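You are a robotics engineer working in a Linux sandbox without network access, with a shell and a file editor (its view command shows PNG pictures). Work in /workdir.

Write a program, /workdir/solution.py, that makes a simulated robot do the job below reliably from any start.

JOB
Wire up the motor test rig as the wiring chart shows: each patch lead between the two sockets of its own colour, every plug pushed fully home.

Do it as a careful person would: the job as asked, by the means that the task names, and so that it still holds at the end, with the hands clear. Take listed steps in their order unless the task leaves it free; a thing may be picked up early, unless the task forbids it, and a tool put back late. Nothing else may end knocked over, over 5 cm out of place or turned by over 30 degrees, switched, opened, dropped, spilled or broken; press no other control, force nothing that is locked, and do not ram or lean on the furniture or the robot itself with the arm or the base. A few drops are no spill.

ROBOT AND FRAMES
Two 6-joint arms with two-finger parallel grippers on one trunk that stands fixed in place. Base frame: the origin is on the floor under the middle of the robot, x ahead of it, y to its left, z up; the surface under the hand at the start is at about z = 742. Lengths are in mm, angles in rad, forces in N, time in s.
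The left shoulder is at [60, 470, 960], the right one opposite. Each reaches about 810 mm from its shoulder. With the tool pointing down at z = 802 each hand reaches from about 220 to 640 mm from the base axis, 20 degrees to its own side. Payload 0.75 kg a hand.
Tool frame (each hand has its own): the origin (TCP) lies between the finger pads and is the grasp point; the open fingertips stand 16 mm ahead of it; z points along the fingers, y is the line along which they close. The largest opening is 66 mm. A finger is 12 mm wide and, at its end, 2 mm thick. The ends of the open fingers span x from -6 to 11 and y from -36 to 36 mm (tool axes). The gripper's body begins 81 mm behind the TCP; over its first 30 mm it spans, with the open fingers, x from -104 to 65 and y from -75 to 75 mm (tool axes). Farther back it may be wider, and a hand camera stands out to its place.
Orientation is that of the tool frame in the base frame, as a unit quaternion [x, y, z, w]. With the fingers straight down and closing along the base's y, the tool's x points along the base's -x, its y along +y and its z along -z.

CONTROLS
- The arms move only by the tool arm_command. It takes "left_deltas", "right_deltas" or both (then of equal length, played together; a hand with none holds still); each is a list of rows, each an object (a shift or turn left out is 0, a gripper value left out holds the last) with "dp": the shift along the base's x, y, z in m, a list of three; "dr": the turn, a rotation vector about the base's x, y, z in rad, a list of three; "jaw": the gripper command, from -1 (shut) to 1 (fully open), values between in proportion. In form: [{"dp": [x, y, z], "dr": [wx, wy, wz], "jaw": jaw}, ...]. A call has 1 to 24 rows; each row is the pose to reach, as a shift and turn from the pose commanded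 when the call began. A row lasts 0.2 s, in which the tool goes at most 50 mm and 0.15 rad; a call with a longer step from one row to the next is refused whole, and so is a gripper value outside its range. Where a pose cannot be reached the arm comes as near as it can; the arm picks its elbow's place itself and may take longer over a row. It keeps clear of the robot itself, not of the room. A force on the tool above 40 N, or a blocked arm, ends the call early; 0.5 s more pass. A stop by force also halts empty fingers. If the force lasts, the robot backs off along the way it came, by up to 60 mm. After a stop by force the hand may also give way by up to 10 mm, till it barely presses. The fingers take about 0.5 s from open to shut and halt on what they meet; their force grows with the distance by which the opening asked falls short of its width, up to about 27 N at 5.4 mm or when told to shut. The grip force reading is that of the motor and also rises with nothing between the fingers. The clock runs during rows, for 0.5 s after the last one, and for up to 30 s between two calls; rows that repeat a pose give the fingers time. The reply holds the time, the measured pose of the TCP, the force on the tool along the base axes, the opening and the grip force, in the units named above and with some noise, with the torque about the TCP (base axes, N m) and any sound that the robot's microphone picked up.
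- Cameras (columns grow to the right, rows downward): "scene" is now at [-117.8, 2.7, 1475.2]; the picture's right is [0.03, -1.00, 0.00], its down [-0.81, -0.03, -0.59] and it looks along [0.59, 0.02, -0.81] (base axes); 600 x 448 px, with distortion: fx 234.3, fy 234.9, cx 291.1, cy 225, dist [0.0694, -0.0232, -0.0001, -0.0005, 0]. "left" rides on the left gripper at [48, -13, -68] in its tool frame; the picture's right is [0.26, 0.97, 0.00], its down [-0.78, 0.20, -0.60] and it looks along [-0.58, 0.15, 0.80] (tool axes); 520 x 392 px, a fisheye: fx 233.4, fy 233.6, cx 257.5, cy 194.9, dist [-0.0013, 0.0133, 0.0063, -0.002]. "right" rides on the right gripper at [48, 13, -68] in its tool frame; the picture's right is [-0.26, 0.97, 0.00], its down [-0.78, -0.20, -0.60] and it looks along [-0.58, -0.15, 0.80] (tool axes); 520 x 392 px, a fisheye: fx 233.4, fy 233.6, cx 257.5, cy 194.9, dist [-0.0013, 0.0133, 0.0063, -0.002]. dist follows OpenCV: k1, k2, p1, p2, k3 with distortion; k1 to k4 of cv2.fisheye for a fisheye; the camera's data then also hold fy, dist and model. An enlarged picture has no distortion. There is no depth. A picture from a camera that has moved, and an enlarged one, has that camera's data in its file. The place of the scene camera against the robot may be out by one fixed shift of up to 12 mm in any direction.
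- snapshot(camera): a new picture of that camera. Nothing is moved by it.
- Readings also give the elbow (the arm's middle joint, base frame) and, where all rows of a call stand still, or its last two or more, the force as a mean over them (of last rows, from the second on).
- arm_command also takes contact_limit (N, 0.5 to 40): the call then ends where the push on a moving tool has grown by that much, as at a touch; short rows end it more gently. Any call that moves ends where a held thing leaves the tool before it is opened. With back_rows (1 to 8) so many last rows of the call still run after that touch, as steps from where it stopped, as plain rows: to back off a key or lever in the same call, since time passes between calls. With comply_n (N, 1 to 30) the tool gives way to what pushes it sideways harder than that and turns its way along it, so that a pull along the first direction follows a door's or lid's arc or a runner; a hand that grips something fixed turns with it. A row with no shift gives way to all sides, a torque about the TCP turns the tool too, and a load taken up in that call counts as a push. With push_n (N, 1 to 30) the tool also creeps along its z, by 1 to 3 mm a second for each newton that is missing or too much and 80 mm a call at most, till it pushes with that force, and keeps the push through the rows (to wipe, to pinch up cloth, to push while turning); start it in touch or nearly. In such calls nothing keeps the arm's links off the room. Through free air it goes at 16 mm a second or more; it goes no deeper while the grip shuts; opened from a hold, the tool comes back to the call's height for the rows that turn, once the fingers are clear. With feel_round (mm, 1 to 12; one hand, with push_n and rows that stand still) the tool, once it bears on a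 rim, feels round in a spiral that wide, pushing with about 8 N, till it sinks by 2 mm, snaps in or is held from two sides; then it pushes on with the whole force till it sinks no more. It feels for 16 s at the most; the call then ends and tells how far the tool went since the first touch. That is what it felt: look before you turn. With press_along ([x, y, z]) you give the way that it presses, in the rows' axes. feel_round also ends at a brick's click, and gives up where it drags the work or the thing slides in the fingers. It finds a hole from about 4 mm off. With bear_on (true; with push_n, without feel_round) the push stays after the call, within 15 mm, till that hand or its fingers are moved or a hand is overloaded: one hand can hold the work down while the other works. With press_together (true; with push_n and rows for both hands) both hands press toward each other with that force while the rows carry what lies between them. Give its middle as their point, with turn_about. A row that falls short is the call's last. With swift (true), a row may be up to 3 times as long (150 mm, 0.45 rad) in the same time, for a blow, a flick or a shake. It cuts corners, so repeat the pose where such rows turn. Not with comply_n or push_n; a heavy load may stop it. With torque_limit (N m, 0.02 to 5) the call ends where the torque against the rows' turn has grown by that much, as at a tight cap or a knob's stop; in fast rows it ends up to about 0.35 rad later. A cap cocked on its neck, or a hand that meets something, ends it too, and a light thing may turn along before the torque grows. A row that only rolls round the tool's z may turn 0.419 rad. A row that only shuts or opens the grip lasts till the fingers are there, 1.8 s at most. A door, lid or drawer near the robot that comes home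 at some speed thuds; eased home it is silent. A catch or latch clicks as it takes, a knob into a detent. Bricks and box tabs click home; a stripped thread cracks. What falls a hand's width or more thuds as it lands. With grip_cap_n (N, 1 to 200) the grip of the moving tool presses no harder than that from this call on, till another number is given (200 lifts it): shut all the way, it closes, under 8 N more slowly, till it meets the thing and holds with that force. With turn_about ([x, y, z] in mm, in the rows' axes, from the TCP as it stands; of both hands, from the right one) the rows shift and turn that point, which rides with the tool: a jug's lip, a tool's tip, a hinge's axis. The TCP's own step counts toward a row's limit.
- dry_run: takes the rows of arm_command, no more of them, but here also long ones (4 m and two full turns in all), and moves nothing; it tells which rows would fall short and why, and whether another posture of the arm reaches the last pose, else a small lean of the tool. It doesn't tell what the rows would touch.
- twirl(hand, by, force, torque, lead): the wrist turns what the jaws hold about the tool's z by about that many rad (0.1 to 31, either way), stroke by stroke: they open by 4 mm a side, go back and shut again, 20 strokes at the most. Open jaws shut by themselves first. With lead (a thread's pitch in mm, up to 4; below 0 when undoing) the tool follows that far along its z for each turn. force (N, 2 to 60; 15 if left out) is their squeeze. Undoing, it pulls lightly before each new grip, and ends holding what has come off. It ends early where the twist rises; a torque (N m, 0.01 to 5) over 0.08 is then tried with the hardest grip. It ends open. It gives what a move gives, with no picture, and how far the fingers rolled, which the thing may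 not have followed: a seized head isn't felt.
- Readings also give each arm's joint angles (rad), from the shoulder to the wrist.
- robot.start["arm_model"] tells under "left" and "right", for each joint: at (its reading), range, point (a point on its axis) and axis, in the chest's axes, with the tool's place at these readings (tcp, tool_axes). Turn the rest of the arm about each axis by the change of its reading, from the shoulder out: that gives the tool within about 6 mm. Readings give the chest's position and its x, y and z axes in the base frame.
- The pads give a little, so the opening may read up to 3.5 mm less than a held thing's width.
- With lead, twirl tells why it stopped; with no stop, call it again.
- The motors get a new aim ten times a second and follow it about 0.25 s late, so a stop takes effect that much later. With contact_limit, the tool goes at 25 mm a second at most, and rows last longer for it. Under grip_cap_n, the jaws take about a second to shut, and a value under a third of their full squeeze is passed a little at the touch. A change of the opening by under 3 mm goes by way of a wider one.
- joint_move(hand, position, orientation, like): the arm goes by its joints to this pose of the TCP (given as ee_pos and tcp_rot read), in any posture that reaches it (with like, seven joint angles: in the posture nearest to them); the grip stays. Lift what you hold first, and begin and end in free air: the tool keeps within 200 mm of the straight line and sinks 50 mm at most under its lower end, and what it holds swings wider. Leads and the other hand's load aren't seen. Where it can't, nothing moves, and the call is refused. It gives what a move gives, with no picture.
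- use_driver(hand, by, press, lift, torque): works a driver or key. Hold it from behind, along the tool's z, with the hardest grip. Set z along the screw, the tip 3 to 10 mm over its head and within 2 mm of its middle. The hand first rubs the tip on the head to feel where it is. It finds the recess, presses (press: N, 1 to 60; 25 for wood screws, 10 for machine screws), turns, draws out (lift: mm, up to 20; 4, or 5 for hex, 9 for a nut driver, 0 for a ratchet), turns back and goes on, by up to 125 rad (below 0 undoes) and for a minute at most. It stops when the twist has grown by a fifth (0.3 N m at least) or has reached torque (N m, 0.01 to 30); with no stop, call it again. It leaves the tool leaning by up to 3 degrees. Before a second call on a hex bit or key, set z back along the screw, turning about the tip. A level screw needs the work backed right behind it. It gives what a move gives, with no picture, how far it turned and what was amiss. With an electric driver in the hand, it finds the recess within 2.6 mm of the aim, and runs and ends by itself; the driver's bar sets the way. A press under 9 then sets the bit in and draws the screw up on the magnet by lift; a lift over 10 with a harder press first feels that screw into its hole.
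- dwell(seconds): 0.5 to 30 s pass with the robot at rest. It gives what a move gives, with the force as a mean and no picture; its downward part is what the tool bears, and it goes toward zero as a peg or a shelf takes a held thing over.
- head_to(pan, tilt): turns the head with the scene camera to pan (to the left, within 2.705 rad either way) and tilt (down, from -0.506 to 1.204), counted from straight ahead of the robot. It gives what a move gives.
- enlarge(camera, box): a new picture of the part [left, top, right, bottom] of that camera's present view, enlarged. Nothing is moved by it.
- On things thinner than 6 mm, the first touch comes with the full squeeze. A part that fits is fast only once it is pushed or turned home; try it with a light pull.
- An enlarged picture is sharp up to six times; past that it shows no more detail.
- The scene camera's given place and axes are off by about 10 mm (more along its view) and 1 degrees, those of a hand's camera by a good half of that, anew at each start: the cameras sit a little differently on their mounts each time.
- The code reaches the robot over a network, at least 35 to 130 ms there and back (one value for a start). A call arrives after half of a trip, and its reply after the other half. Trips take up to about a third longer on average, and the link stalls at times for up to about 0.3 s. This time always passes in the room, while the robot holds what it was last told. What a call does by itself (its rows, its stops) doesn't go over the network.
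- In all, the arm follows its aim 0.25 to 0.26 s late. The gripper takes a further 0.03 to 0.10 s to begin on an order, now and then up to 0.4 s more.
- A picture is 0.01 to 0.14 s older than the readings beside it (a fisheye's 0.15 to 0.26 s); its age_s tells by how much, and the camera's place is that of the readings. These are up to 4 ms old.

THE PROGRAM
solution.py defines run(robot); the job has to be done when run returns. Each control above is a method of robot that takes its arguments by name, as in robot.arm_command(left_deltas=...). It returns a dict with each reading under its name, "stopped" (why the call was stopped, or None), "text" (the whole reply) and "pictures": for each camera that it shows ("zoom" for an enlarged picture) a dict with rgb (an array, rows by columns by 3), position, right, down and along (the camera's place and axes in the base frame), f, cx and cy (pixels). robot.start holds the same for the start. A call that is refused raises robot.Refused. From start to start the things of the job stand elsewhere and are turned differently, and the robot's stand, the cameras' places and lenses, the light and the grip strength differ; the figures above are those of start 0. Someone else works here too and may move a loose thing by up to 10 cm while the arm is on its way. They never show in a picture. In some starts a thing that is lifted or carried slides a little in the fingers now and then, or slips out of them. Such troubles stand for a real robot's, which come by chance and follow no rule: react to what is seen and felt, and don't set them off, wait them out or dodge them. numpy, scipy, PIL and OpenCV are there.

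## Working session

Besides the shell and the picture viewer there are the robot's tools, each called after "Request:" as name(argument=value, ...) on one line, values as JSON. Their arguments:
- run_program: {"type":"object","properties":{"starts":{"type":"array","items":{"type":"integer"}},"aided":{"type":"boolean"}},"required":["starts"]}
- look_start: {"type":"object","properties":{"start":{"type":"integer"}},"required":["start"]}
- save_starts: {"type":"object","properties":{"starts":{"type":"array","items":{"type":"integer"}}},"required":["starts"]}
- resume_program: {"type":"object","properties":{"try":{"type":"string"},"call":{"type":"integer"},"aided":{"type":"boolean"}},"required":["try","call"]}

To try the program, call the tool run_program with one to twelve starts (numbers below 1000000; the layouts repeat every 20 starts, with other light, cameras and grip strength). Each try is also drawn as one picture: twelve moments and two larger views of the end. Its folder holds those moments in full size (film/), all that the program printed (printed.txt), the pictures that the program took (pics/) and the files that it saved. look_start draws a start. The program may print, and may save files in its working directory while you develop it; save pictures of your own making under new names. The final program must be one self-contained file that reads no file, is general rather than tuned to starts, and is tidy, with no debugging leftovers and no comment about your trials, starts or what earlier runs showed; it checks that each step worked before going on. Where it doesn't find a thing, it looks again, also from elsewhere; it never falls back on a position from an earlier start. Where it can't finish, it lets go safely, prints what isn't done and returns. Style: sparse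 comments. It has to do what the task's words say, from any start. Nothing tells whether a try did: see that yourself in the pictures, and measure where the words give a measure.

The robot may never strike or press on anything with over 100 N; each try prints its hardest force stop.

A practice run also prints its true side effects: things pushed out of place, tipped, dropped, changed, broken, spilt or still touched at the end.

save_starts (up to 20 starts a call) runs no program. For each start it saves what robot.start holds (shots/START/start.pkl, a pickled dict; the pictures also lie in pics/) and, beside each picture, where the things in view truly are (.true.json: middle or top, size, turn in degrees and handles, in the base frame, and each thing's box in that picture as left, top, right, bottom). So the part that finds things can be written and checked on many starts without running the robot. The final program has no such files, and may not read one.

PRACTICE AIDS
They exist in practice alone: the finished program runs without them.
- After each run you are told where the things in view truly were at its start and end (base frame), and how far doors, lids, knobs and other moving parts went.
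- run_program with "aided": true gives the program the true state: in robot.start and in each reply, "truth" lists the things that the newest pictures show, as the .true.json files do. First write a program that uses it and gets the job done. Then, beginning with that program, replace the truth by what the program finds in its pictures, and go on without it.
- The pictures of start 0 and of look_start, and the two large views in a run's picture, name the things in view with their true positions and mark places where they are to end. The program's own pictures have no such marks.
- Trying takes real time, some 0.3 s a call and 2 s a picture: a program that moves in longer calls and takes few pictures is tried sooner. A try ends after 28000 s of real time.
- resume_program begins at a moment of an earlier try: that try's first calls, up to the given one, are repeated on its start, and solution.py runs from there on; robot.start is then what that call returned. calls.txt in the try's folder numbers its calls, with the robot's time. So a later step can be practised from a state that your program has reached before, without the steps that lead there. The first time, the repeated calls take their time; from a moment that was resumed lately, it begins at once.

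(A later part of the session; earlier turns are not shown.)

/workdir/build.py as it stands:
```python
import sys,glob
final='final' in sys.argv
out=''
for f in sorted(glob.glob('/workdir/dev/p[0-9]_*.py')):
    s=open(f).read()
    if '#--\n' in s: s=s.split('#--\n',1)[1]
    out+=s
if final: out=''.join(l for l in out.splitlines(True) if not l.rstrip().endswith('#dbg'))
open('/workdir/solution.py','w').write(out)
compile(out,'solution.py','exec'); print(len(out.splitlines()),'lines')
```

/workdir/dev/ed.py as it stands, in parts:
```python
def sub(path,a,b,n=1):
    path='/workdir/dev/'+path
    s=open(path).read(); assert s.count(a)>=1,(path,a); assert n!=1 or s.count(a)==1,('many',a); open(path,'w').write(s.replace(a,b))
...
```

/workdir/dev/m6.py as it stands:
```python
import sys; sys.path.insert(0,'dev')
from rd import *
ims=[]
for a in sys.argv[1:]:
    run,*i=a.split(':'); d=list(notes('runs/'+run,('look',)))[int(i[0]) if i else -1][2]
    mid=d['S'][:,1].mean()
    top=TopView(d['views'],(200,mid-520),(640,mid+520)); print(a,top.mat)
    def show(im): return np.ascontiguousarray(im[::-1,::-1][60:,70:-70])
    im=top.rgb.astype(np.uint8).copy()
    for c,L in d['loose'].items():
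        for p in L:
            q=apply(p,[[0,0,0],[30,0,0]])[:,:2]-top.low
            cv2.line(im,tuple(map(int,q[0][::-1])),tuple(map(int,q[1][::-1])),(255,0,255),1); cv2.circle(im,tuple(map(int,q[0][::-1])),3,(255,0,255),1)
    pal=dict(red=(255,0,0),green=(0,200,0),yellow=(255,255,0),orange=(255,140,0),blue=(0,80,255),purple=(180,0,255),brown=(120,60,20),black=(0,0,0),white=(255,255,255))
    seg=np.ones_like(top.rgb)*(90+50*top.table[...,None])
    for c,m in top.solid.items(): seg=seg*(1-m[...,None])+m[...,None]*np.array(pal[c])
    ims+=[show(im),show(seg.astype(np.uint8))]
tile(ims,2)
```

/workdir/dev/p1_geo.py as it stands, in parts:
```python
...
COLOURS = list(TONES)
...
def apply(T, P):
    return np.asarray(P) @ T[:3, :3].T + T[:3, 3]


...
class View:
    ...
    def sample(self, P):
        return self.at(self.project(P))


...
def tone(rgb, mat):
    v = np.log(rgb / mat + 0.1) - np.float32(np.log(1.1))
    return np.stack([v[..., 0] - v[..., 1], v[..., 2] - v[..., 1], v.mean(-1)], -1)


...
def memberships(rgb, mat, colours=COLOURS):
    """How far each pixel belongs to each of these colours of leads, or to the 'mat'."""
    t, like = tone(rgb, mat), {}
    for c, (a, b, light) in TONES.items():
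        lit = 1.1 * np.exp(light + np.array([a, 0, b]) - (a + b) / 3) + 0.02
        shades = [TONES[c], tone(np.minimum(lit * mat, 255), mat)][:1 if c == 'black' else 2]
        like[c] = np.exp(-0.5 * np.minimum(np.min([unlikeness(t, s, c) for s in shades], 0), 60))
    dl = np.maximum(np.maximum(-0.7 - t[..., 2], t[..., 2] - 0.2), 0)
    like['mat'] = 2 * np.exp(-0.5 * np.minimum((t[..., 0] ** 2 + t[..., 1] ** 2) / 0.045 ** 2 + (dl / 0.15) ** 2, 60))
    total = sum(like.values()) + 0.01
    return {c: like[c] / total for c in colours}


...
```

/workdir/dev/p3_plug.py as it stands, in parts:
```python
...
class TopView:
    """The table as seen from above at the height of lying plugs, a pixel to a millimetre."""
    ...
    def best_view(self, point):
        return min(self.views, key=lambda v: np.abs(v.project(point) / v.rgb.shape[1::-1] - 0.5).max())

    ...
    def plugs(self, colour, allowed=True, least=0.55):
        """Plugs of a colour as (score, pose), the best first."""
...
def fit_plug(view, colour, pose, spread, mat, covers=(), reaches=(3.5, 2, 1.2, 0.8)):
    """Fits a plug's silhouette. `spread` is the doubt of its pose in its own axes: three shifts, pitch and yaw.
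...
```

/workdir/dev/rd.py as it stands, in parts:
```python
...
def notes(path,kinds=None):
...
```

```bash
cd /workdir && sed -n 270,530p dev/p6_job.py
```

```text
            cost, seat = self.seat_pose(arm, k, held)
            if cost == np.inf:
                log('no seat')  #dbg
                return False
            # Stand back and a little aside, so that the camera sees both the plug and the socket.
            look = shifted(seat, -48 * X) @ inverse(held) @ frame(p=0.9 * (arm.mount[1, 3] + arm.x[22]) * Y)
            if not (arm.move(look, rest=2) and holds_plug(arm) if attempt else self.carry(arm, look)):
                log('lost', arm.gap)  #dbg
                return False
            before = held
            view, held = self.in_hand(arm, colour, held, box_round(frame(p=socket), (0, -14, -14), (0, 14, 14)))
            found = find_socket(view, bench.S[k], 6, [corners for corners, _ in arm.fingers(view, 48)] + plug_bodies(view.tool @ held), 0.62)
            log('socket', None if found is None else found - bench.S[k], np.array(DBG['sock']))  #dbg
            note('socket', found=found, socket=bench.S[k])  #dbg
            if found is not None:
                socket = found
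                arm.saw(view, [found], [bench.S[k]])
            if np.linalg.norm(difference(held, before)[3:]) > 0.15 or self.seat_cost(arm, k, seat @ inverse(held)) == np.inf:
                continue
            home, tip = shifted(seat, socket - bench.S[k] + [0, dy * arm.side, dz]) @ inverse(held), apply(held, PIN_END * X)
            entered = self.enter(arm, home, tip)
            first = apply(arm.pose, tip) - socket  #dbg
            depth = self.push_home(arm, home, tip) if entered else 0
            note('entry', trace=[first, apply(arm.pose, tip) - socket], tool=arm.pose, held=held, socket=socket, q=arm.q, k=k, off=(dy * arm.side, dz), hand=arm.hand, snapped=arm.snapped, found=found)  #dbg
            if depth > 7 and not arm.snapped and holds_plug(arm):
                # It may have slid in the fingers instead of going in.
                held = self.in_hand(arm, colour, held)[1]
                depth = (apply(arm.pose @ held, PIN_END * X) - socket)[0]
            if arm.snapped or depth > 7:
                self.let_go(arm, LET_GO)
                bench.filled.add(k)
                if arm.snapped:
                    bench.note_push(k)
                return True
            arm.move(shifted(home, -(PIN + 14) * X), speed=0.5, touch=True, rest=0)
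            if not (entered and holds_plug(arm)):
                log('lost at entry', arm.gap)  #dbg
                break
        return False

    def put_down(self, arm, k, tilt, tangle=None):
        """Lays the held plug in a free place from which it can be taken to its socket, or else far from a tangle."""
        bench, colour = self.bench, SOCKETS[k][0]
        spots = [lying(x, y, yaw) for x, y, yaw in product((330, 365, 400), bench.middle + np.arange(-440, 441, 20), (0, 0.7, -0.7))
                 if bench.top.on_table((x, y), 55)]
        spots = [s for s in spots if all(np.linalg.norm(apply(s, TAIL_END * X) - a) < 0.8 * CABLE for a in bench.anchors(colour))]
        spots.sort(key=lambda s: bench.crowding(colour, s) + (0 if tangle is None else abs(np.linalg.norm(s[:3, 3] - tangle) - 540) / 20))
        spots = [s for s in spots if self.reach_cost(arm, s, tilt) < np.inf]
        spot = next((s for s in spots[:40] if tangle is None and self.ways(colour, s, k)[0].cost < 10), spots[0] if spots else None)
        log('put down', None if spot is None else (spot[:2, 3], heading(spot)))  #dbg
        if spot is not None:
            self.carry(arm, shifted(grasp_pose(spot, tilt), 15 * Z))
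        self.release(arm)

    def fetch(self, way):
        arm, colour = way.arm, SOCKETS[way.k][0]
        log('== way', colour, 'cost %.1f' % way.cost, way.plug[:2, 3], '%.0f' % np.degrees(heading(way.plug)), 'to', way.k, self.bench.S[way.k, 1].round(), arm.hand, way.tilt)  #dbg
        arm.snapped = False
        held = self.pick(arm, colour, way.plug, way.tilt)
        if held is None:
            self.bench.missed.append((colour, way.plug[:3, 3]))
            return False
        done = self.plug_in(arm, way.k, held)
        if not done and holds_plug(arm):
            self.put_down(arm, way.k, way.tilt)
            self.stuck[colour] -= way.cost > 10
        elif not done:
            self.let_go(arm, OPEN)
        arm.learn()
        return done

    def plan_tug(self, colour, plug, need):
        """The best pull on a plug's cable that an arm can make. The greater the need, the worse it may be."""
        bench, takes = self.bench, {}
        limit = bench.crowding(colour, plug) - 0.5 + min(max(need - 1, 0), 1.5)
        best = bench.crowding(colour, plug) - 0.7 + need, None
        for cost, pose, pull, rest in sorted(bench.pulls(colour, plug), key=lambda o: o[0])[:400]:
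            if cost > best[0]:
                break
            if bench.crowding(colour, rest) > limit:
                continue
            if id(pose) not in takes:
                takes[id(pose)] = [(facing, *take) for facing in (pose, pose @ frame(rot(Z * np.pi))) for take in self.takes(facing)]
            for facing, dear, arm, tilt in sorted(takes[id(pose)], key=lambda t: t[1]):
                if self.reach_cost(arm, shifted(facing, pull), tilt) < np.inf:
                    direct = any(w.cost < 10 for k in bench.empty(colour) for w in self.ways(colour, rest, k))
                    best = min(best, (cost + dear / 2 + 2 * (not direct), (arm, facing, tilt, pull, rest)), key=lambda o: o[0])
                    break
        DBG['tugcost'] = best[0]  #dbg
        return best[1]

    def tug(self, colour, plug, need):
        """Draws a plug into the open by its cable. Returns whether there was a way to try it."""
        plan = self.plan_tug(colour, plug, need)
        if plan is None:
            log('no tug', colour, need)  #dbg
            return False
        arm, place, tilt, pull, rest = plan
        log('== tug', colour, need, place[:2, 3].round(), pull[:2].round(), arm.hand, tilt, 'plug', plug[:2, 3].round(), 'to', rest[:2, 3].round())  #dbg
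        grasp = grasp_pose(place @ frame(p=3 * X), tilt)
        self.bench.missed.append((colour, place[:3, 3]))
        if self.hover(arm, grasp):
            if self.descend(arm, grasp, 16, 2):
                arm.grip(0)
                log('tug grip', arm.gap, 'tip z %.1f' % (apply(arm.pose, [6, 0, 16])[2] - TABLE))  #dbg
                for part in np.linspace(0, pull, int(np.linalg.norm(pull) / 20) + 2):
                    if not (0.6 < arm.gap < 4.5 and arm.move(shifted(grasp, part + 6 * Z), rest=0, touch=True)):
                        break
                log('tugged', arm.gap, arm.pose[:3, 3] - grasp[:3, 3], arm.force)  #dbg
            self.let_go(arm, 16)
        return True

    def make_room(self, colour):
        """Draws back a loose plug over which this lead is going to hang. Returns whether there was one."""
        bench = self.bench
        plugs = [(c, p) for c in COLOURS for p in bench.loose[c] if c != colour and p[0, 3] > bench.face - 135 and bench.drapes(p)[colour] > 0.5]
        for other, plug in sorted(plugs, key=lambda o: o[1][0, 3]):
            self.moves[other] += 1
            if self.moves[other] < 4 and self.tug(other, plug, 0):
                return True
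        return False

    def take_seated(self, k, out):
        """Takes hold of a plug in its socket. Returns the arm, its lean and the plug's pose in the tool frame, or None."""
        plug = frame(p=self.bench.S[k] - (BARREL_END + out) * X)
        options = [(cost + dear, arm, tilt, seat, held) for tilt, dear in TILTS.items() for held in [inverse(grasp_pose(plug, tilt)) @ plug]
                   for arm in self.arms for cost, seat in [self.seat_pose(arm, k, held)]]
        cost, arm, tilt, seat, held = min(options, key=lambda o: o[0])
        log('== again', k, out, cost, arm.hand)  #dbg
        grasp = shifted(seat @ inverse(held), -out * X)
        if cost < np.inf and self.hover(arm, grasp):
            if self.descend(arm, shifted(grasp, 0.5 * Z), LET_GO, 1):
                arm.grip(0)
                log('shut', arm.gap, arm.pose[:3, 3] - grasp[:3, 3], arm.force)  #dbg
                if holds_plug(arm):
                    return arm, tilt, held
            self.let_go(arm, LET_GO)
        return None

    def unplug(self, k, out, tangle=None):
        arm, tilt, _ = self.take_seated(k, out) or [None] * 3
        if arm is None:
            return
        if arm.move(shifted(arm.pose, -(PIN + 25) * X), speed=0.2, touch=True) and holds_plug(arm):
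            log('PULLED OUT', k)  #dbg
            self.bench.note_empty(k)
            self.put_down(arm, k, tilt, tangle)
        else:
            self.bench.pushed.discard(k)
            self.let_go(arm, LET_GO)

    def push_again(self, k):
        """Pushes a plug in its socket home. One that stays well out is laid down for a fresh start."""
        self.pushes[k] += 1
        out = (self.bench.stands[k] or [3])[-1]
        if self.pushes[k] == 3 and k in self.bench.pushed and out > 1.8:
            return self.unplug(k, out)
        arm, _, held = self.take_seated(k, out) or [None] * 3
        if arm is not None:
            self.push_home(arm, shifted(arm.pose, out * X), apply(held, PIN_END * X))
            self.bench.note_push(k)
            self.let_go(arm, LET_GO)

    def haul(self, colour, way):
        """Draws a whole lead out of a tangle by one plug, away from the other."""
        bench = self.bench
        self.hauls[colour] += 1
        log('== haul', colour)  #dbg
        seated = [k for k in sockets_of(colour) if k in bench.filled]
        other = next((p for p in bench.loose[colour] if seated or p is not way.plug), bench.guess_plug(colour))
        if seated:
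            self.unplug(seated[0], 0, other[:3, 3])
        elif self.pick(way.arm, colour, way.plug, way.tilt) is not None:
            self.put_down(way.arm, way.k, way.tilt, other[:3, 3])

    def search(self, colour):
        """Looks for a lead's loose plugs with a hand camera, where its cable was last seen."""
        bench = self.bench
        x, y, _ = bench.guess_plug(colour)[:3, 3]
        pose = frame(attitude(0, 0), (np.clip(x - 40, 260, bench.face - 110), np.clip(y, bench.middle - 400, bench.middle + 400), 900))
        arm = min(self.arms, key=lambda a: a.strain(pose))
        if arm.strain(pose) < np.inf and arm.move(pose, gap=66, rest=2):
            found = bench.find_plugs(colour, TopView([arm.snapshot()], (x - 120, y - 120), (x + 120, y + 120)))
            log('search', colour, x, y, [p[:2, 3] for p in found])  #dbg
            bench.loose[colour] = found or bench.loose[colour]
        self.park()

    def secure(self, limit):
        """Pushes home one of the plugs that stand out by more than the limit. Returns whether there was one."""
        proud = [k for k in self.bench.proud(limit) if self.pushes[k] < 5]
        if proud:
            self.push_again(proud[0])
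        return bool(proud)

    def step(self):
        """Does the next thing that is needed. Returns False when there is none, or none that can be done."""
        bench = self.bench
        if self.secure(4):
            return True
        order = bench.order([c for c in COLOURS if self.fails[c] >= 4])
        log('order', order)  #dbg
        for colour in (c for c in order if self.fails[c] < 14):
            if self.make_room(colour):
                return True
            if not bench.loose[colour]:
                self.search(colour)
            way = self.best_way(colour)
            self.fails[colour] += 1
            fails, plugs = self.fails[colour], bench.loose[colour]
            if fails > 10 and self.hauls[colour] < 3 and (way or bench.anchors(colour)):
                self.haul(colour, way)
                self.fails[colour], self.stuck[colour] = 4, 0
                return True
            if way is None:
                plugs, need = (plugs or [bench.guess_plug(colour)])[::(-1) ** fails], fails + 3
            elif self.stuck[colour] > 1:
                plugs, need = [way.plug], fails + 1
            else:
                plugs, need = [p for p in plugs if fails % 4 and bench.overhung(colour, p)], 1
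            if any(self.tug(colour, plug, need) for plug in plugs):
                self.stuck[colour] = 0
                return True
            if way is not None:
                self.stuck[colour] += 1
                if self.fetch(way):
                    self.fails[colour] = self.stuck[colour] = 0
                return True
        return self.secure(1) or any(self.fails[c] < 14 for c in order)

    def work(self):
        """Returns what is left undone."""
        self.park()
        if not self.bench.survey():
            return ['everything: the rig was not found']
        self.arms = [arm for arm in self.arms if self.calibrate(arm) or self.calibrate(arm)]
        self.bench.look()
        for _ in range(110):
            if not self.step():
                break
            if DBG['t'] > 2000: log('CAP'); break  #dbg
            self.park()
            self.bench.look()
        return ([f'the {c} lead is not plugged in' for c in COLOURS if self.bench.empty(c)]
                + [f'a {SOCKETS[k][0]} plug may not be fully home' for k in self.bench.proud()])


def run(robot):
    DBG['file'], DBG['log'] = open('notes.pkl', 'wb'), open('log.txt', 'w')  #dbg
    job = Job(robot)
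    try:
        undone = job.work()
    except robot.Refused as refusal:
        undone = [f'the rest of the wiring: {refusal}']
        with suppress(robot.Refused):
            for arm in job.arms:
                arm.start_afresh()
                job.release(arm)
            job.park()
    print('Not done: ' + '; '.join(undone) if undone else 'All nine leads are plugged in.')
```

```bash
cd /workdir && python3 build.py && python3 dev/m6.py 031_start5008 031_start5029 031_start5034
```

```text
1553 lines
031_start5008 [192. 228. 189.]
031_start5029 [185. 221. 189.]
031_start5034 [149. 155. 121.]
```

View /workdir/view/b.png

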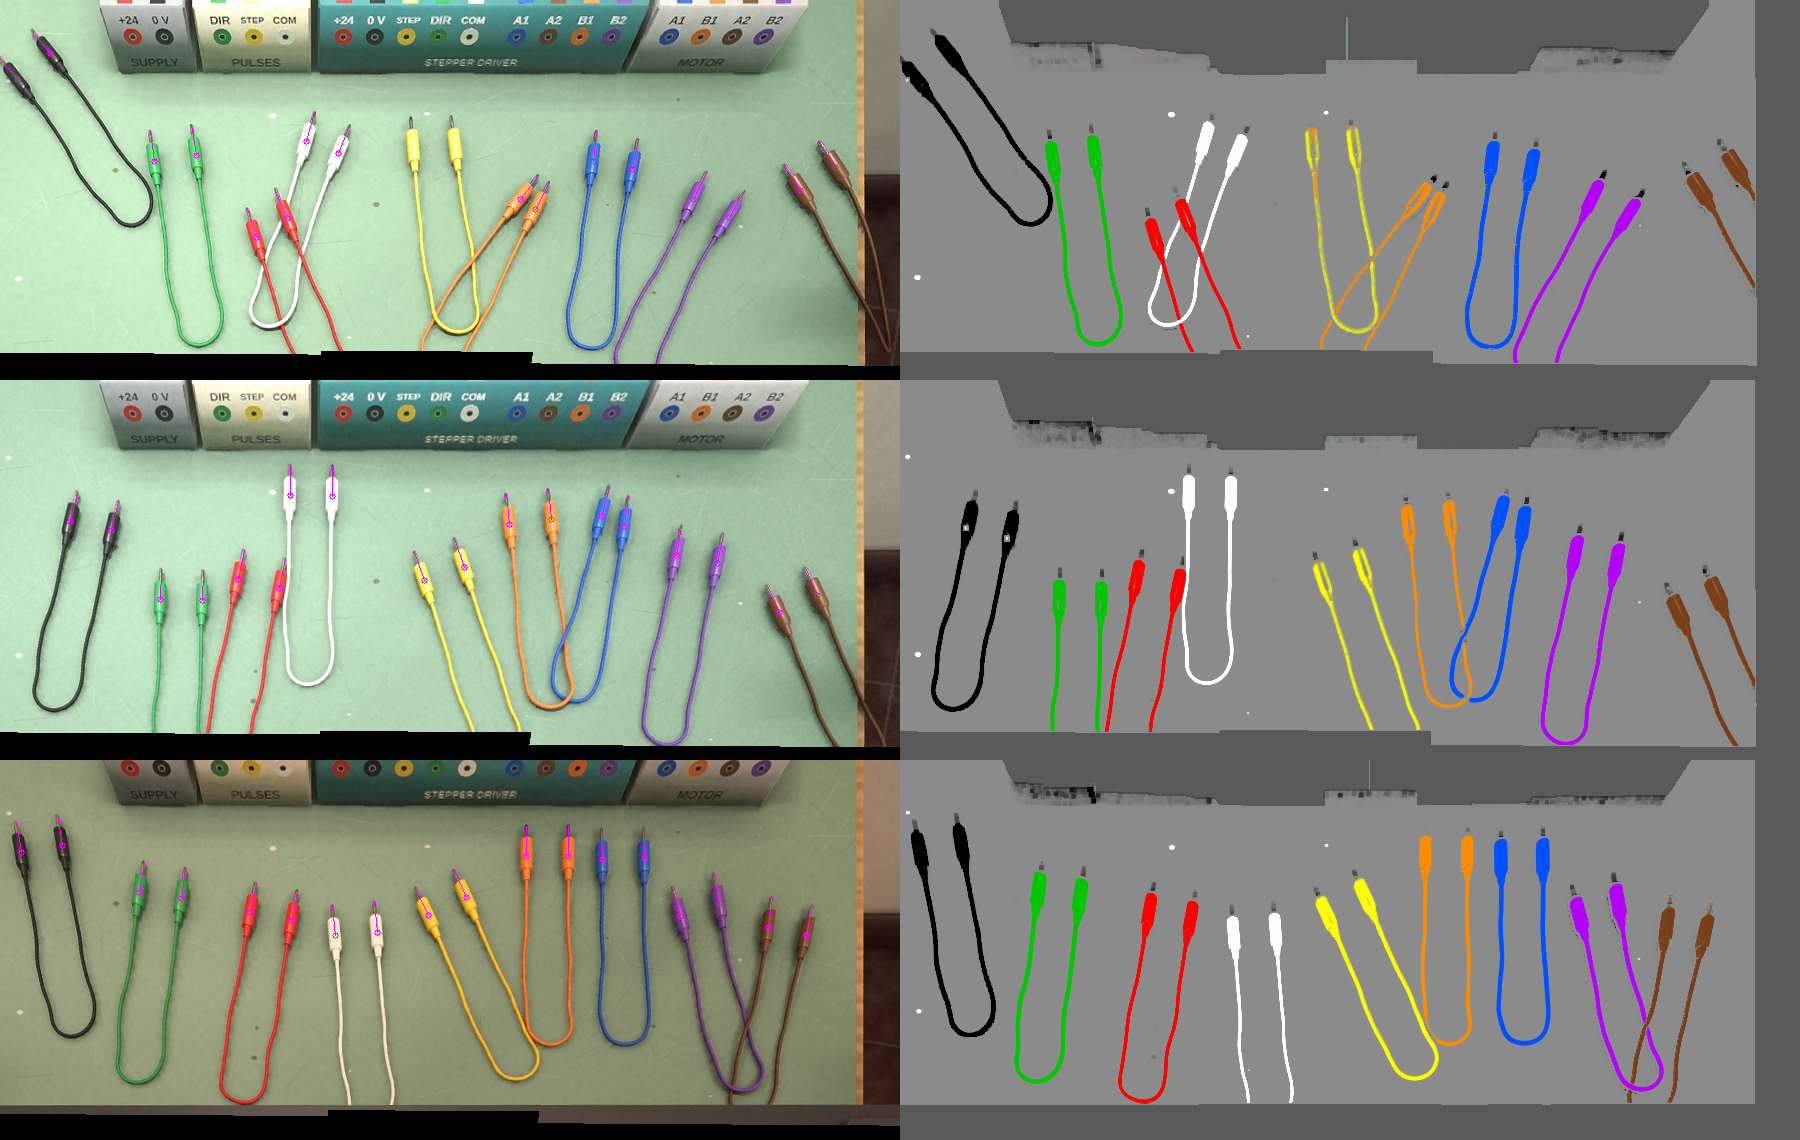

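```bash
cd /workdir && cat dev/rd.py && cat > dev/n2.py <<'E'
import sys; sys.path.insert(0,'dev')
from rd import *
for run in ['031_start5008','031_start5029','031_start5034']:
    d=list(notes('runs/'+run,('look',)))[-1][2]
    mid=d['S'][:,1].mean()
    top=TopView(d['views'],(200,mid-520),(640,mid+520)); print(run,top.mat)
    for c in ('yellow','orange','red'):
        L=top.plugs(c,True,0.3)
        if not L: continue
        s,p=L[0]; print(c,s)
        P=apply(p,np.c_[np.zeros(15),np.arange(-7,8),np.zeros(15)])
        v=top.best_view(p[:3,3]); rgb=v.sample(P[None])[0][0]
        t=tone(rgb,top.mat); m=memberships(rgb,top.mat)
        for i in range(15): print('  ',rgb[i].round(),t[i].round(2),'%.2f'%m[c][i])
E
python3 dev/n2.py
```

```text
import pickle,glob,sys
from p6_job import *
def V(d):
    v=View.__new__(View); v.__dict__.update(d); return v
def notes(path,kinds=None):
    f=open(path+'/notes.pkl','rb')
    while True:
        try: k,t,d=pickle.load(f)
        except Exception: return
        if kinds and k not in kinds: continue
        for a in d:
            if isinstance(d[a],dict) and d[a].get('isview'): d[a]=V(d[a])
            if a=='views': d[a]=[V(w) for w in d[a]]
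        yield k,t,d
def draw(view,poses,size=330,text='',flip=True,extra=()):
    im=np.clip(255*(view.rgb/255.)**0.8,0,255).astype(np.uint8).copy()
    for pose,col in poses:
        if pose is None: continue
        P,n,_=outline(view,pose)
        for p in view.project(apply(pose,np.r_[P,[[PIN_END,0,0]]])): cv2.circle(im,tuple(map(int,np.round(p))),2,col,-1)
    for P in extra:
        if P is not None: cv2.drawMarker(im,tuple(map(int,np.round(view.project(P)))),(0,255,255),0,14,1)
    if flip: im=im[::-1,::-1]
    k=size/max(im.shape[:2]); im=cv2.resize(im,None,fx=k,fy=k,interpolation=cv2.INTER_AREA)
    out=np.zeros((size,size,3),np.uint8); out[:im.shape[0],:im.shape[1]]=im[:size,:size]
    cv2.putText(out,text,(3,size-6),0,0.45,(255,0,255),1,cv2.LINE_AA); return out
def tile(ims,cols,name='view/b.png'):
    ims=ims+[np.zeros_like(ims[0])]*(-len(ims)%cols)
    cv2.imwrite(name,np.vstack([np.hstack(ims[i:i+cols]) for i in range(0,len(ims),cols)])[...,::-1])
031_start5008 [192. 228. 189.]
yellow 0.5278032066937938
   [254. 250. 108.] [ 0.17 -0.58 -0.05] 0.76
   [255. 254. 117.] [ 0.16 -0.52 -0.02] 0.65
   [255. 255. 136.] [ 0.16 -0.4   0.02] 0.33
   [255. 255. 159.] [ 0.16 -0.26  0.07] 0.14
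   [255. 255. 176.] [ 0.16 -0.17  0.1 ] 0.06
   [254. 254. 163.] [ 0.16 -0.23  0.07] 0.12
   [254. 254. 140.] [ 0.16 -0.37  0.03] 0.27
   [254. 255. 119.] [ 0.16 -0.51 -0.02] 0.66
   [255. 253. 101.] [ 0.17 -0.65 -0.06] 0.91
   [255. 241.  79.] [ 0.21 -0.8  -0.15] 0.97
   [240. 219.  74.] [ 0.24 -0.77 -0.21] 0.93
   [178. 170.  77.] [ 0.19 -0.51 -0.37] 0.43
   [142. 155. 111.] [ 0.07 -0.13 -0.36] 0.04
   [142. 165. 134.] [ 0.02 -0.02 -0.29] 0.00
   [146. 172. 141.] [ 0.01 -0.01 -0.25] 0.00
orange 0.8258288415829502
   [111. 129. 102.] [ 0.02 -0.04 -0.51] 0.00
   [121. 112.  81.] [ 0.21 -0.11 -0.59] 0.02
   [185. 123.  67.] [ 0.51 -0.34 -0.49] 0.54
   [240. 139.  56.] [ 0.64 -0.58 -0.42] 0.99
   [255. 154.  64.] [ 0.61 -0.57 -0.34] 0.99
   [255. 169.  84.] [ 0.53 -0.44 -0.24] 0.97
   [252. 176.  97.] [ 0.48 -0.35 -0.19] 0.81
   [255. 191. 116.] [ 0.42 -0.27 -0.11] 0.36
   [255. 204. 135.] [ 0.36 -0.2  -0.05] 0.07
   [253. 196. 123.] [ 0.39 -0.25 -0.09] 0.19
   [251. 179.  96.] [ 0.46 -0.38 -0.19] 0.89
   [255. 173.  83.] [ 0.51 -0.47 -0.23] 0.97
   [253. 162.  71.] [ 0.56 -0.53 -0.3 ] 0.98
   [230. 151.  75.] [ 0.53 -0.43 -0.33] 0.96
   [154. 126.  80.] [ 0.32 -0.22 -0.49] 0.06
red 0.9858178746631849
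   [171. 195. 162.] [ 0.04  0.   -0.13] 0.00
   [201. 179. 152.] [ 0.26  0.02 -0.12] 0.06
   [203.  87.  70.] [ 0.88 -0.02 -0.54] 0.99
   [250.  77.  65.] [ 1.16  0.01 -0.53] 0.99
   [255.  82.  73.] [ 1.13  0.06 -0.48] 0.99
   [251.  94.  85.] [ 1.01  0.07 -0.4 ] 0.99
   [244. 117. 109.] [ 0.8   0.1  -0.28] 0.98
   [255. 168. 160.] [ 0.53  0.12 -0.05] 0.88
   [253. 138. 131.] [ 0.7   0.12 -0.17] 0.97
   [249. 100.  91.] [ 0.95  0.08 -0.37] 0.99
   [251.  80.  71.] [ 1.14  0.05 -0.49] 0.99
   [253.  72.  60.] [ 1.23  0.   -0.56] 0.99
   [240.  69.  54.] [ 1.21 -0.04 -0.62] 0.99
   [189.  82.  63.] [ 0.86 -0.06 -0.61] 0.98
   [180. 161. 136.] [ 0.25  0.02 -0.22] 0.05
031_start5029 [185. 221. 189.]
yellow 0.7367293820321893
   [167. 194. 162.] [ 0.03 -0.02 -0.12] 0.00
   [175. 192. 140.] [ 0.08 -0.14 -0.15] 0.08
   [222. 223. 123.] [ 0.16 -0.39 -0.07] 0.34
   [250. 245. 102.] [ 0.18 -0.64 -0.06] 0.91
   [255. 254. 104.] [ 0.17 -0.65 -0.03] 0.95
   [255. 255. 121.] [ 0.16 -0.53  0.01] 0.73
   [254. 253. 147.] [ 0.17 -0.35  0.06] 0.23
   [253. 254. 166.] [ 0.16 -0.24  0.1 ] 0.12
   [254. 255. 150.] [ 0.16 -0.34  0.07] 0.23
   [255. 255. 123.] [ 0.16 -0.51  0.01] 0.69
   [255. 253. 101.] [ 0.17 -0.67 -0.04] 0.96
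   [255. 249.  86.] [ 0.19 -0.79 -0.09] 0.99
   [255. 239.  70.] [ 0.22 -0.92 -0.16] 0.98
   [247. 219.  61.] [ 0.27 -0.95 -0.23] 0.99
   [206. 182.  65.] [ 0.27 -0.73 -0.33] 0.85
orange 0.9034655243975154
   [193. 176. 134.] [ 0.24 -0.1  -0.16] 0.02
   [228. 165.  99.] [ 0.45 -0.31 -0.21] 0.51
   [248. 165.  80.] [ 0.53 -0.48 -0.25] 0.98
   [254. 172.  83.] [ 0.52 -0.49 -0.22] 0.98
   [253. 177.  95.] [ 0.49 -0.4  -0.17] 0.94
   [254. 190. 117.] [ 0.43 -0.29 -0.09] 0.50
   [255. 200. 127.] [ 0.39 -0.26 -0.05] 0.31
   [253. 182. 102.] [ 0.46 -0.37 -0.14] 0.88
   [254. 170.  81.] [ 0.53 -0.5  -0.23] 0.98
   [255. 163.  68.] [ 0.57 -0.6  -0.28] 0.98
   [255. 153.  56.] [ 0.62 -0.69 -0.35] 0.98
   [249. 142.  49.] [ 0.67 -0.73 -0.41] 0.98
   [220. 125.  47.] [ 0.66 -0.65 -0.5 ] 0.98
   [168. 111.  61.] [ 0.52 -0.35 -0.55] 0.59
   [129. 121.  90.] [ 0.21 -0.12 -0.5 ] 0.03
red 0.983420668891172
   [162. 117.  97.] [ 0.44 -0.03 -0.42] 0.13
   [199.  77.  63.] [ 0.96 -0.03 -0.59] 0.99
   [238.  66.  55.] [ 1.25 -0.02 -0.61] 0.99
   [253.  75.  63.] [ 1.21 -0.01 -0.52] 0.99
   [255.  87.  77.] [ 1.1   0.03 -0.43] 0.99
   [253.  99.  90.] [ 0.99  0.05 -0.35] 0.99
   [251. 119. 113.] [ 0.82  0.09 -0.24] 0.98
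   [255. 154. 148.] [ 0.62  0.1  -0.08] 0.94
   [254. 135. 128.] [ 0.73  0.09 -0.16] 0.98
   [247.  93.  84.] [ 1.01  0.04 -0.4 ] 0.99
   [252.  83.  72.] [ 1.12  0.01 -0.46] 0.99
   [238.  74.  62.] [ 1.16 -0.02 -0.55] 0.99
   [214. 106.  89.] [ 0.77 -0.02 -0.39] 0.98
   [207. 184. 160.] [ 0.27  0.01 -0.07] 0.05
   [171. 193. 165.] [ 0.05 -0.   -0.11] 0.00
031_start5034 [149. 155. 121.]
yellow 0.9803426318194397
   [145. 137.  89.] [ 0.09 -0.16 -0.14] 0.05
   [197. 165.  77.] [ 0.2  -0.46 -0.03] 0.57
   [244. 195.  62.] [ 0.25 -0.8   0.03] 0.98
   [255. 205.  53.] [ 0.24 -0.97  0.01] 0.99
   [255. 209.  58.] [ 0.22 -0.92  0.04] 0.99
   [255. 211.  71.] [ 0.21 -0.76  0.1 ] 0.98
   [255. 217.  87.] [ 0.19 -0.61  0.17] 0.95
   [255. 212.  79.] [ 0.21 -0.67  0.14] 0.97
   [254. 202.  57.] [ 0.25 -0.9   0.03] 0.99
   [254. 194.  42.] [ 0.29 -1.11 -0.07] 0.99
   [248. 184.  35.] [ 0.32 -1.2  -0.14] 0.99
   [230. 169.  30.] [ 0.32 -1.23 -0.22] 0.98
   [207. 154.  32.] [ 0.31 -1.1  -0.27] 0.99
   [169. 129.  41.] [ 0.28 -0.75 -0.32] 0.96
   [111.  91.  41.] [ 0.21 -0.45 -0.55] 0.33
orange 0.9839054589296038
   [131. 119.  86.] [ 0.12 -0.07 -0.22] 0.02
   [173. 120.  75.] [ 0.37 -0.19 -0.17] 0.10
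   [227. 121.  53.] [ 0.61 -0.49 -0.18] 0.99
   [250. 120.  39.] [ 0.71 -0.73 -0.24] 0.98
   [255. 124.  40.] [ 0.7  -0.74 -0.21] 0.98
   [254. 126.  43.] [ 0.68 -0.7  -0.19] 0.99
   [255. 131.  52.] [ 0.65 -0.58 -0.13] 0.99
   [255. 133.  56.] [ 0.64 -0.53 -0.1 ] 0.99
   [254. 124.  42.] [ 0.7 -0.7 -0.2] 0.99
   [249. 116.  32.] [ 0.74 -0.84 -0.3 ] 0.96
   [240. 111.  29.] [ 0.74 -0.88 -0.34] 0.93
   [227. 105.  28.] [ 0.74 -0.85 -0.39] 0.95
   [204.  98.  35.] [ 0.7  -0.63 -0.39] 0.99
   [159.  92.  46.] [ 0.52 -0.37 -0.41] 0.83
   [114.  92.  62.] [ 0.22 -0.12 -0.43] 0.03
red 0.987401764911781
   [132.  76.  58.] [ 0.51 -0.02 -0.46] 0.20
   [169.  53.  37.] [ 1.03 -0.09 -0.6 ] 0.98
   [206.  47.  34.] [ 1.3  -0.06 -0.59] 0.99
   [230.  51.  39.] [ 1.34 -0.02 -0.5 ] 0.99
   [241.  54.  42.] [ 1.34 -0.   -0.45] 0.99
   [246.  57.  45.] [ 1.32  0.01 -0.41] 0.99
   [250.  65.  53.] [ 1.23  0.04 -0.33] 0.99
   [254.  79.  69.] [ 1.09  0.09 -0.2 ] 0.99
   [254.  78.  68.] [ 1.1   0.09 -0.2 ] 0.99
   [243.  56.  45.] [ 1.32  0.02 -0.42] 0.99
   [237.  49.  37.] [ 1.4  -0.03 -0.51] 0.99
   [219.  51.  37.] [ 1.3  -0.06 -0.53] 0.99
   [188.  72.  53.] [ 0.88 -0.05 -0.39] 0.98
   [172. 127. 101.] [ 0.31  0.02 -0.07] 0.04
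   [141. 139. 108.] [ 0.05 -0.   -0.08] 0.00
```

```bash
cd /workdir && cat dev/ed.py && python3 - <<'E'
import sys; sys.path.insert(0,'dev')
from ed import *
sub('p1_geo.py',"""    dl = np.maximum(np.maximum(-0.7 - t[..., 2], t[..., 2] - 0.2), 0)
""","""    like['yellow'] += (rgb[..., :2].min(-1) > 240) & (rgb[..., 2] < 185)  # its gloss in an overexposed picture
    dl = np.maximum(np.maximum(-0.7 - t[..., 2], t[..., 2] - 0.2), 0)
""")
E
python3 build.py && python3 dev/m6.py 031_start5008 031_start5029 031_start5144 && cat > dev/n3.py <<'E'
import sys; sys.path.insert(0,'dev')
from rd import *
for run in sys.argv[1:]:
    d=list(notes('runs/'+run,('look',)))[0][2]
    mid=d['S'][:,1].mean()
    top=TopView(d['views'],(200,mid-520),(640,mid+520)); print(run,top.mat)
    free = (top.P[..., 0] < d['S'][0,0] - 4) | (np.abs(top.P[..., 1] - mid) > 335)
    print('  '+' | '.join(c+' '+' '.join('%.2f+%.2f'%(s,fit_plug(top.best_view(p[:3,3]),c,p,[3,2,.3,.02,.15],top.mat).share) for s,p in top.plugs(c,free)) for c in COLOURS))
E
python3 dev/n3.py 031_start5008 031_start5029 031_start5144 031_start5025 031_start5034
```

```text
def sub(path,a,b,n=1):
    path='/workdir/dev/'+path
    s=open(path).read(); assert s.count(a)>=1,(path,a); assert n!=1 or s.count(a)==1,('many',a); open(path,'w').write(s.replace(a,b))
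def cut(path,a,b,new=''):
    path='/workdir/dev/'+path
    s=open(path).read(); i=s.index(a); j=s.index(b,i) if b else len(s); open(path,'w').write(s[:i]+new+s[j:])
1554 lines
031_start5008 [192. 228. 189.]
031_start5029 [185. 221. 189.]
031_start5144 [129. 160. 141.]
031_start5008 [192. 228. 189.]
  red 0.99+0.97 0.99+0.98 0.68+0.45 0.59+0.40 | green 0.99+0.98 0.99+1.00 0.66+0.43 0.62+0.42 0.57+0.34 | yellow 0.92+0.94 0.89+0.98 0.65+0.43 0.57+0.38 | orange 0.83+0.98 0.82+1.00 0.58+0.34 | blue 0.98+1.00 0.98+0.98 0.64+0.40 0.63+0.41 0.59+0.42 | purple 0.99+0.98 0.99+1.00 0.69+0.41 0.65+0.38 | brown 0.89+1.00 0.88+1.00 0.73+0.37 0.71+0.28 | black 0.92+0.89 0.92+0.98 0.62+0.46 0.61+0.47 | white 0.98+0.87 0.98+0.94 0.66+0.37 0.58+0.41 0.56+0.41
031_start5029 [185. 221. 189.]
  red 0.98+1.00 0.98+0.98 0.57+0.33 0.57+0.38 | green 0.99+0.98 0.99+0.98 0.68+0.42 0.62+0.40 0.56+0.31 | yellow 0.95+0.98 0.94+0.98 0.60+0.38 0.59+0.36 | orange 0.90+1.00 0.90+1.00 | blue 0.98+1.00 0.98+1.00 0.69+0.43 0.66+0.40 0.60+0.36 | purple 0.99+1.00 0.98+1.00 0.69+0.43 0.65+0.38 0.57+0.37 | brown 0.89+1.00 0.87+1.00 0.68+0.20 0.66+0.28 0.63+0.16 | black 0.92+1.00 0.91+0.93 0.62+0.42 0.60+0.42 | white 0.99+0.98 0.99+0.97 0.62+0.30 0.58+0.42 0.58+0.41
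031_start5144 [129. 160. 141.]
  red 0.99+1.00 0.99+1.00 0.60+0.41 0.58+0.26 | green 0.99+0.97 0.99+0.94 0.69+0.41 0.67+0.41 0.59+0.34 | yellow 0.99+1.00 0.99+1.00 0.66+0.41 0.62+0.41 | orange 0.98+1.00 0.98+1.00 0.65+0.43 0.63+0.43 | blue 0.98+1.00 0.97+0.98 0.66+0.38 0.64+0.37 0.61+0.27 | purple 0.98+1.00 0.98+1.00 0.70+0.45 0.67+0.44 0.57+0.34 | brown 0.95+1.00 0.93+1.00 0.70+0.44 0.69+0.43 0.55+0.31 | black 0.91+1.00 0.90+0.98 0.63+0.42 0.56+0.43 | white 0.99+0.98 0.99+1.00 0.58+0.42 0.58+0.41
031_start5025 [167. 204. 177.]
  red 0.99+1.00 0.98+1.00 0.64+0.42 0.62+0.42 0.57+0.33 | green 0.97+0.87 0.96+0.90 0.73+0.38 0.66+0.40 0.61+0.24 | yellow 0.97+1.00 0.96+1.00 0.68+0.44 0.67+0.42 | orange 0.95+1.00 0.93+1.00 0.63+0.41 0.61+0.41 | blue 0.98+1.00 0.98+1.00 0.68+0.38 0.61+0.42 0.58+0.34 | purple 0.99+1.00 0.98+1.00 0.65+0.41 0.57+0.43 0.56+0.27 | brown 0.93+0.98 0.92+0.97 0.64+0.38 0.63+0.38 0.58+0.35 | black 0.91+0.92 0.90+0.93 0.58+0.26 0.56+0.42 | white 0.99+0.98 0.99+1.00 0.59+0.27 0.56+0.42
031_start5034 [149. 155. 121.]
  red 0.99+1.00 0.99+1.00 0.66+0.43 0.64+0.40 | green 0.98+0.95 0.98+0.88 0.73+0.42 0.70+0.42 0.61+0.30 | yellow 0.98+1.00 0.97+0.98 0.69+0.39 0.68+0.42 0.57+0.38 | orange 0.98+1.00 0.98+1.00 0.61+0.43 0.59+0.48 | blue 0.98+1.00 0.98+1.00 0.70+0.42 0.64+0.44 0.59+0.48 | purple 0.98+0.98 0.98+1.00 0.68+0.35 0.67+0.35 0.60+0.31 | brown 0.88+1.00 0.88+0.97 0.71+0.40 0.66+0.36 0.58+0.37 | black 0.90+0.95 0.89+0.97 0.62+0.45 0.58+0.41 | white 0.99+0.97 0.99+0.93 0.62+0.41 0.57+0.35
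```

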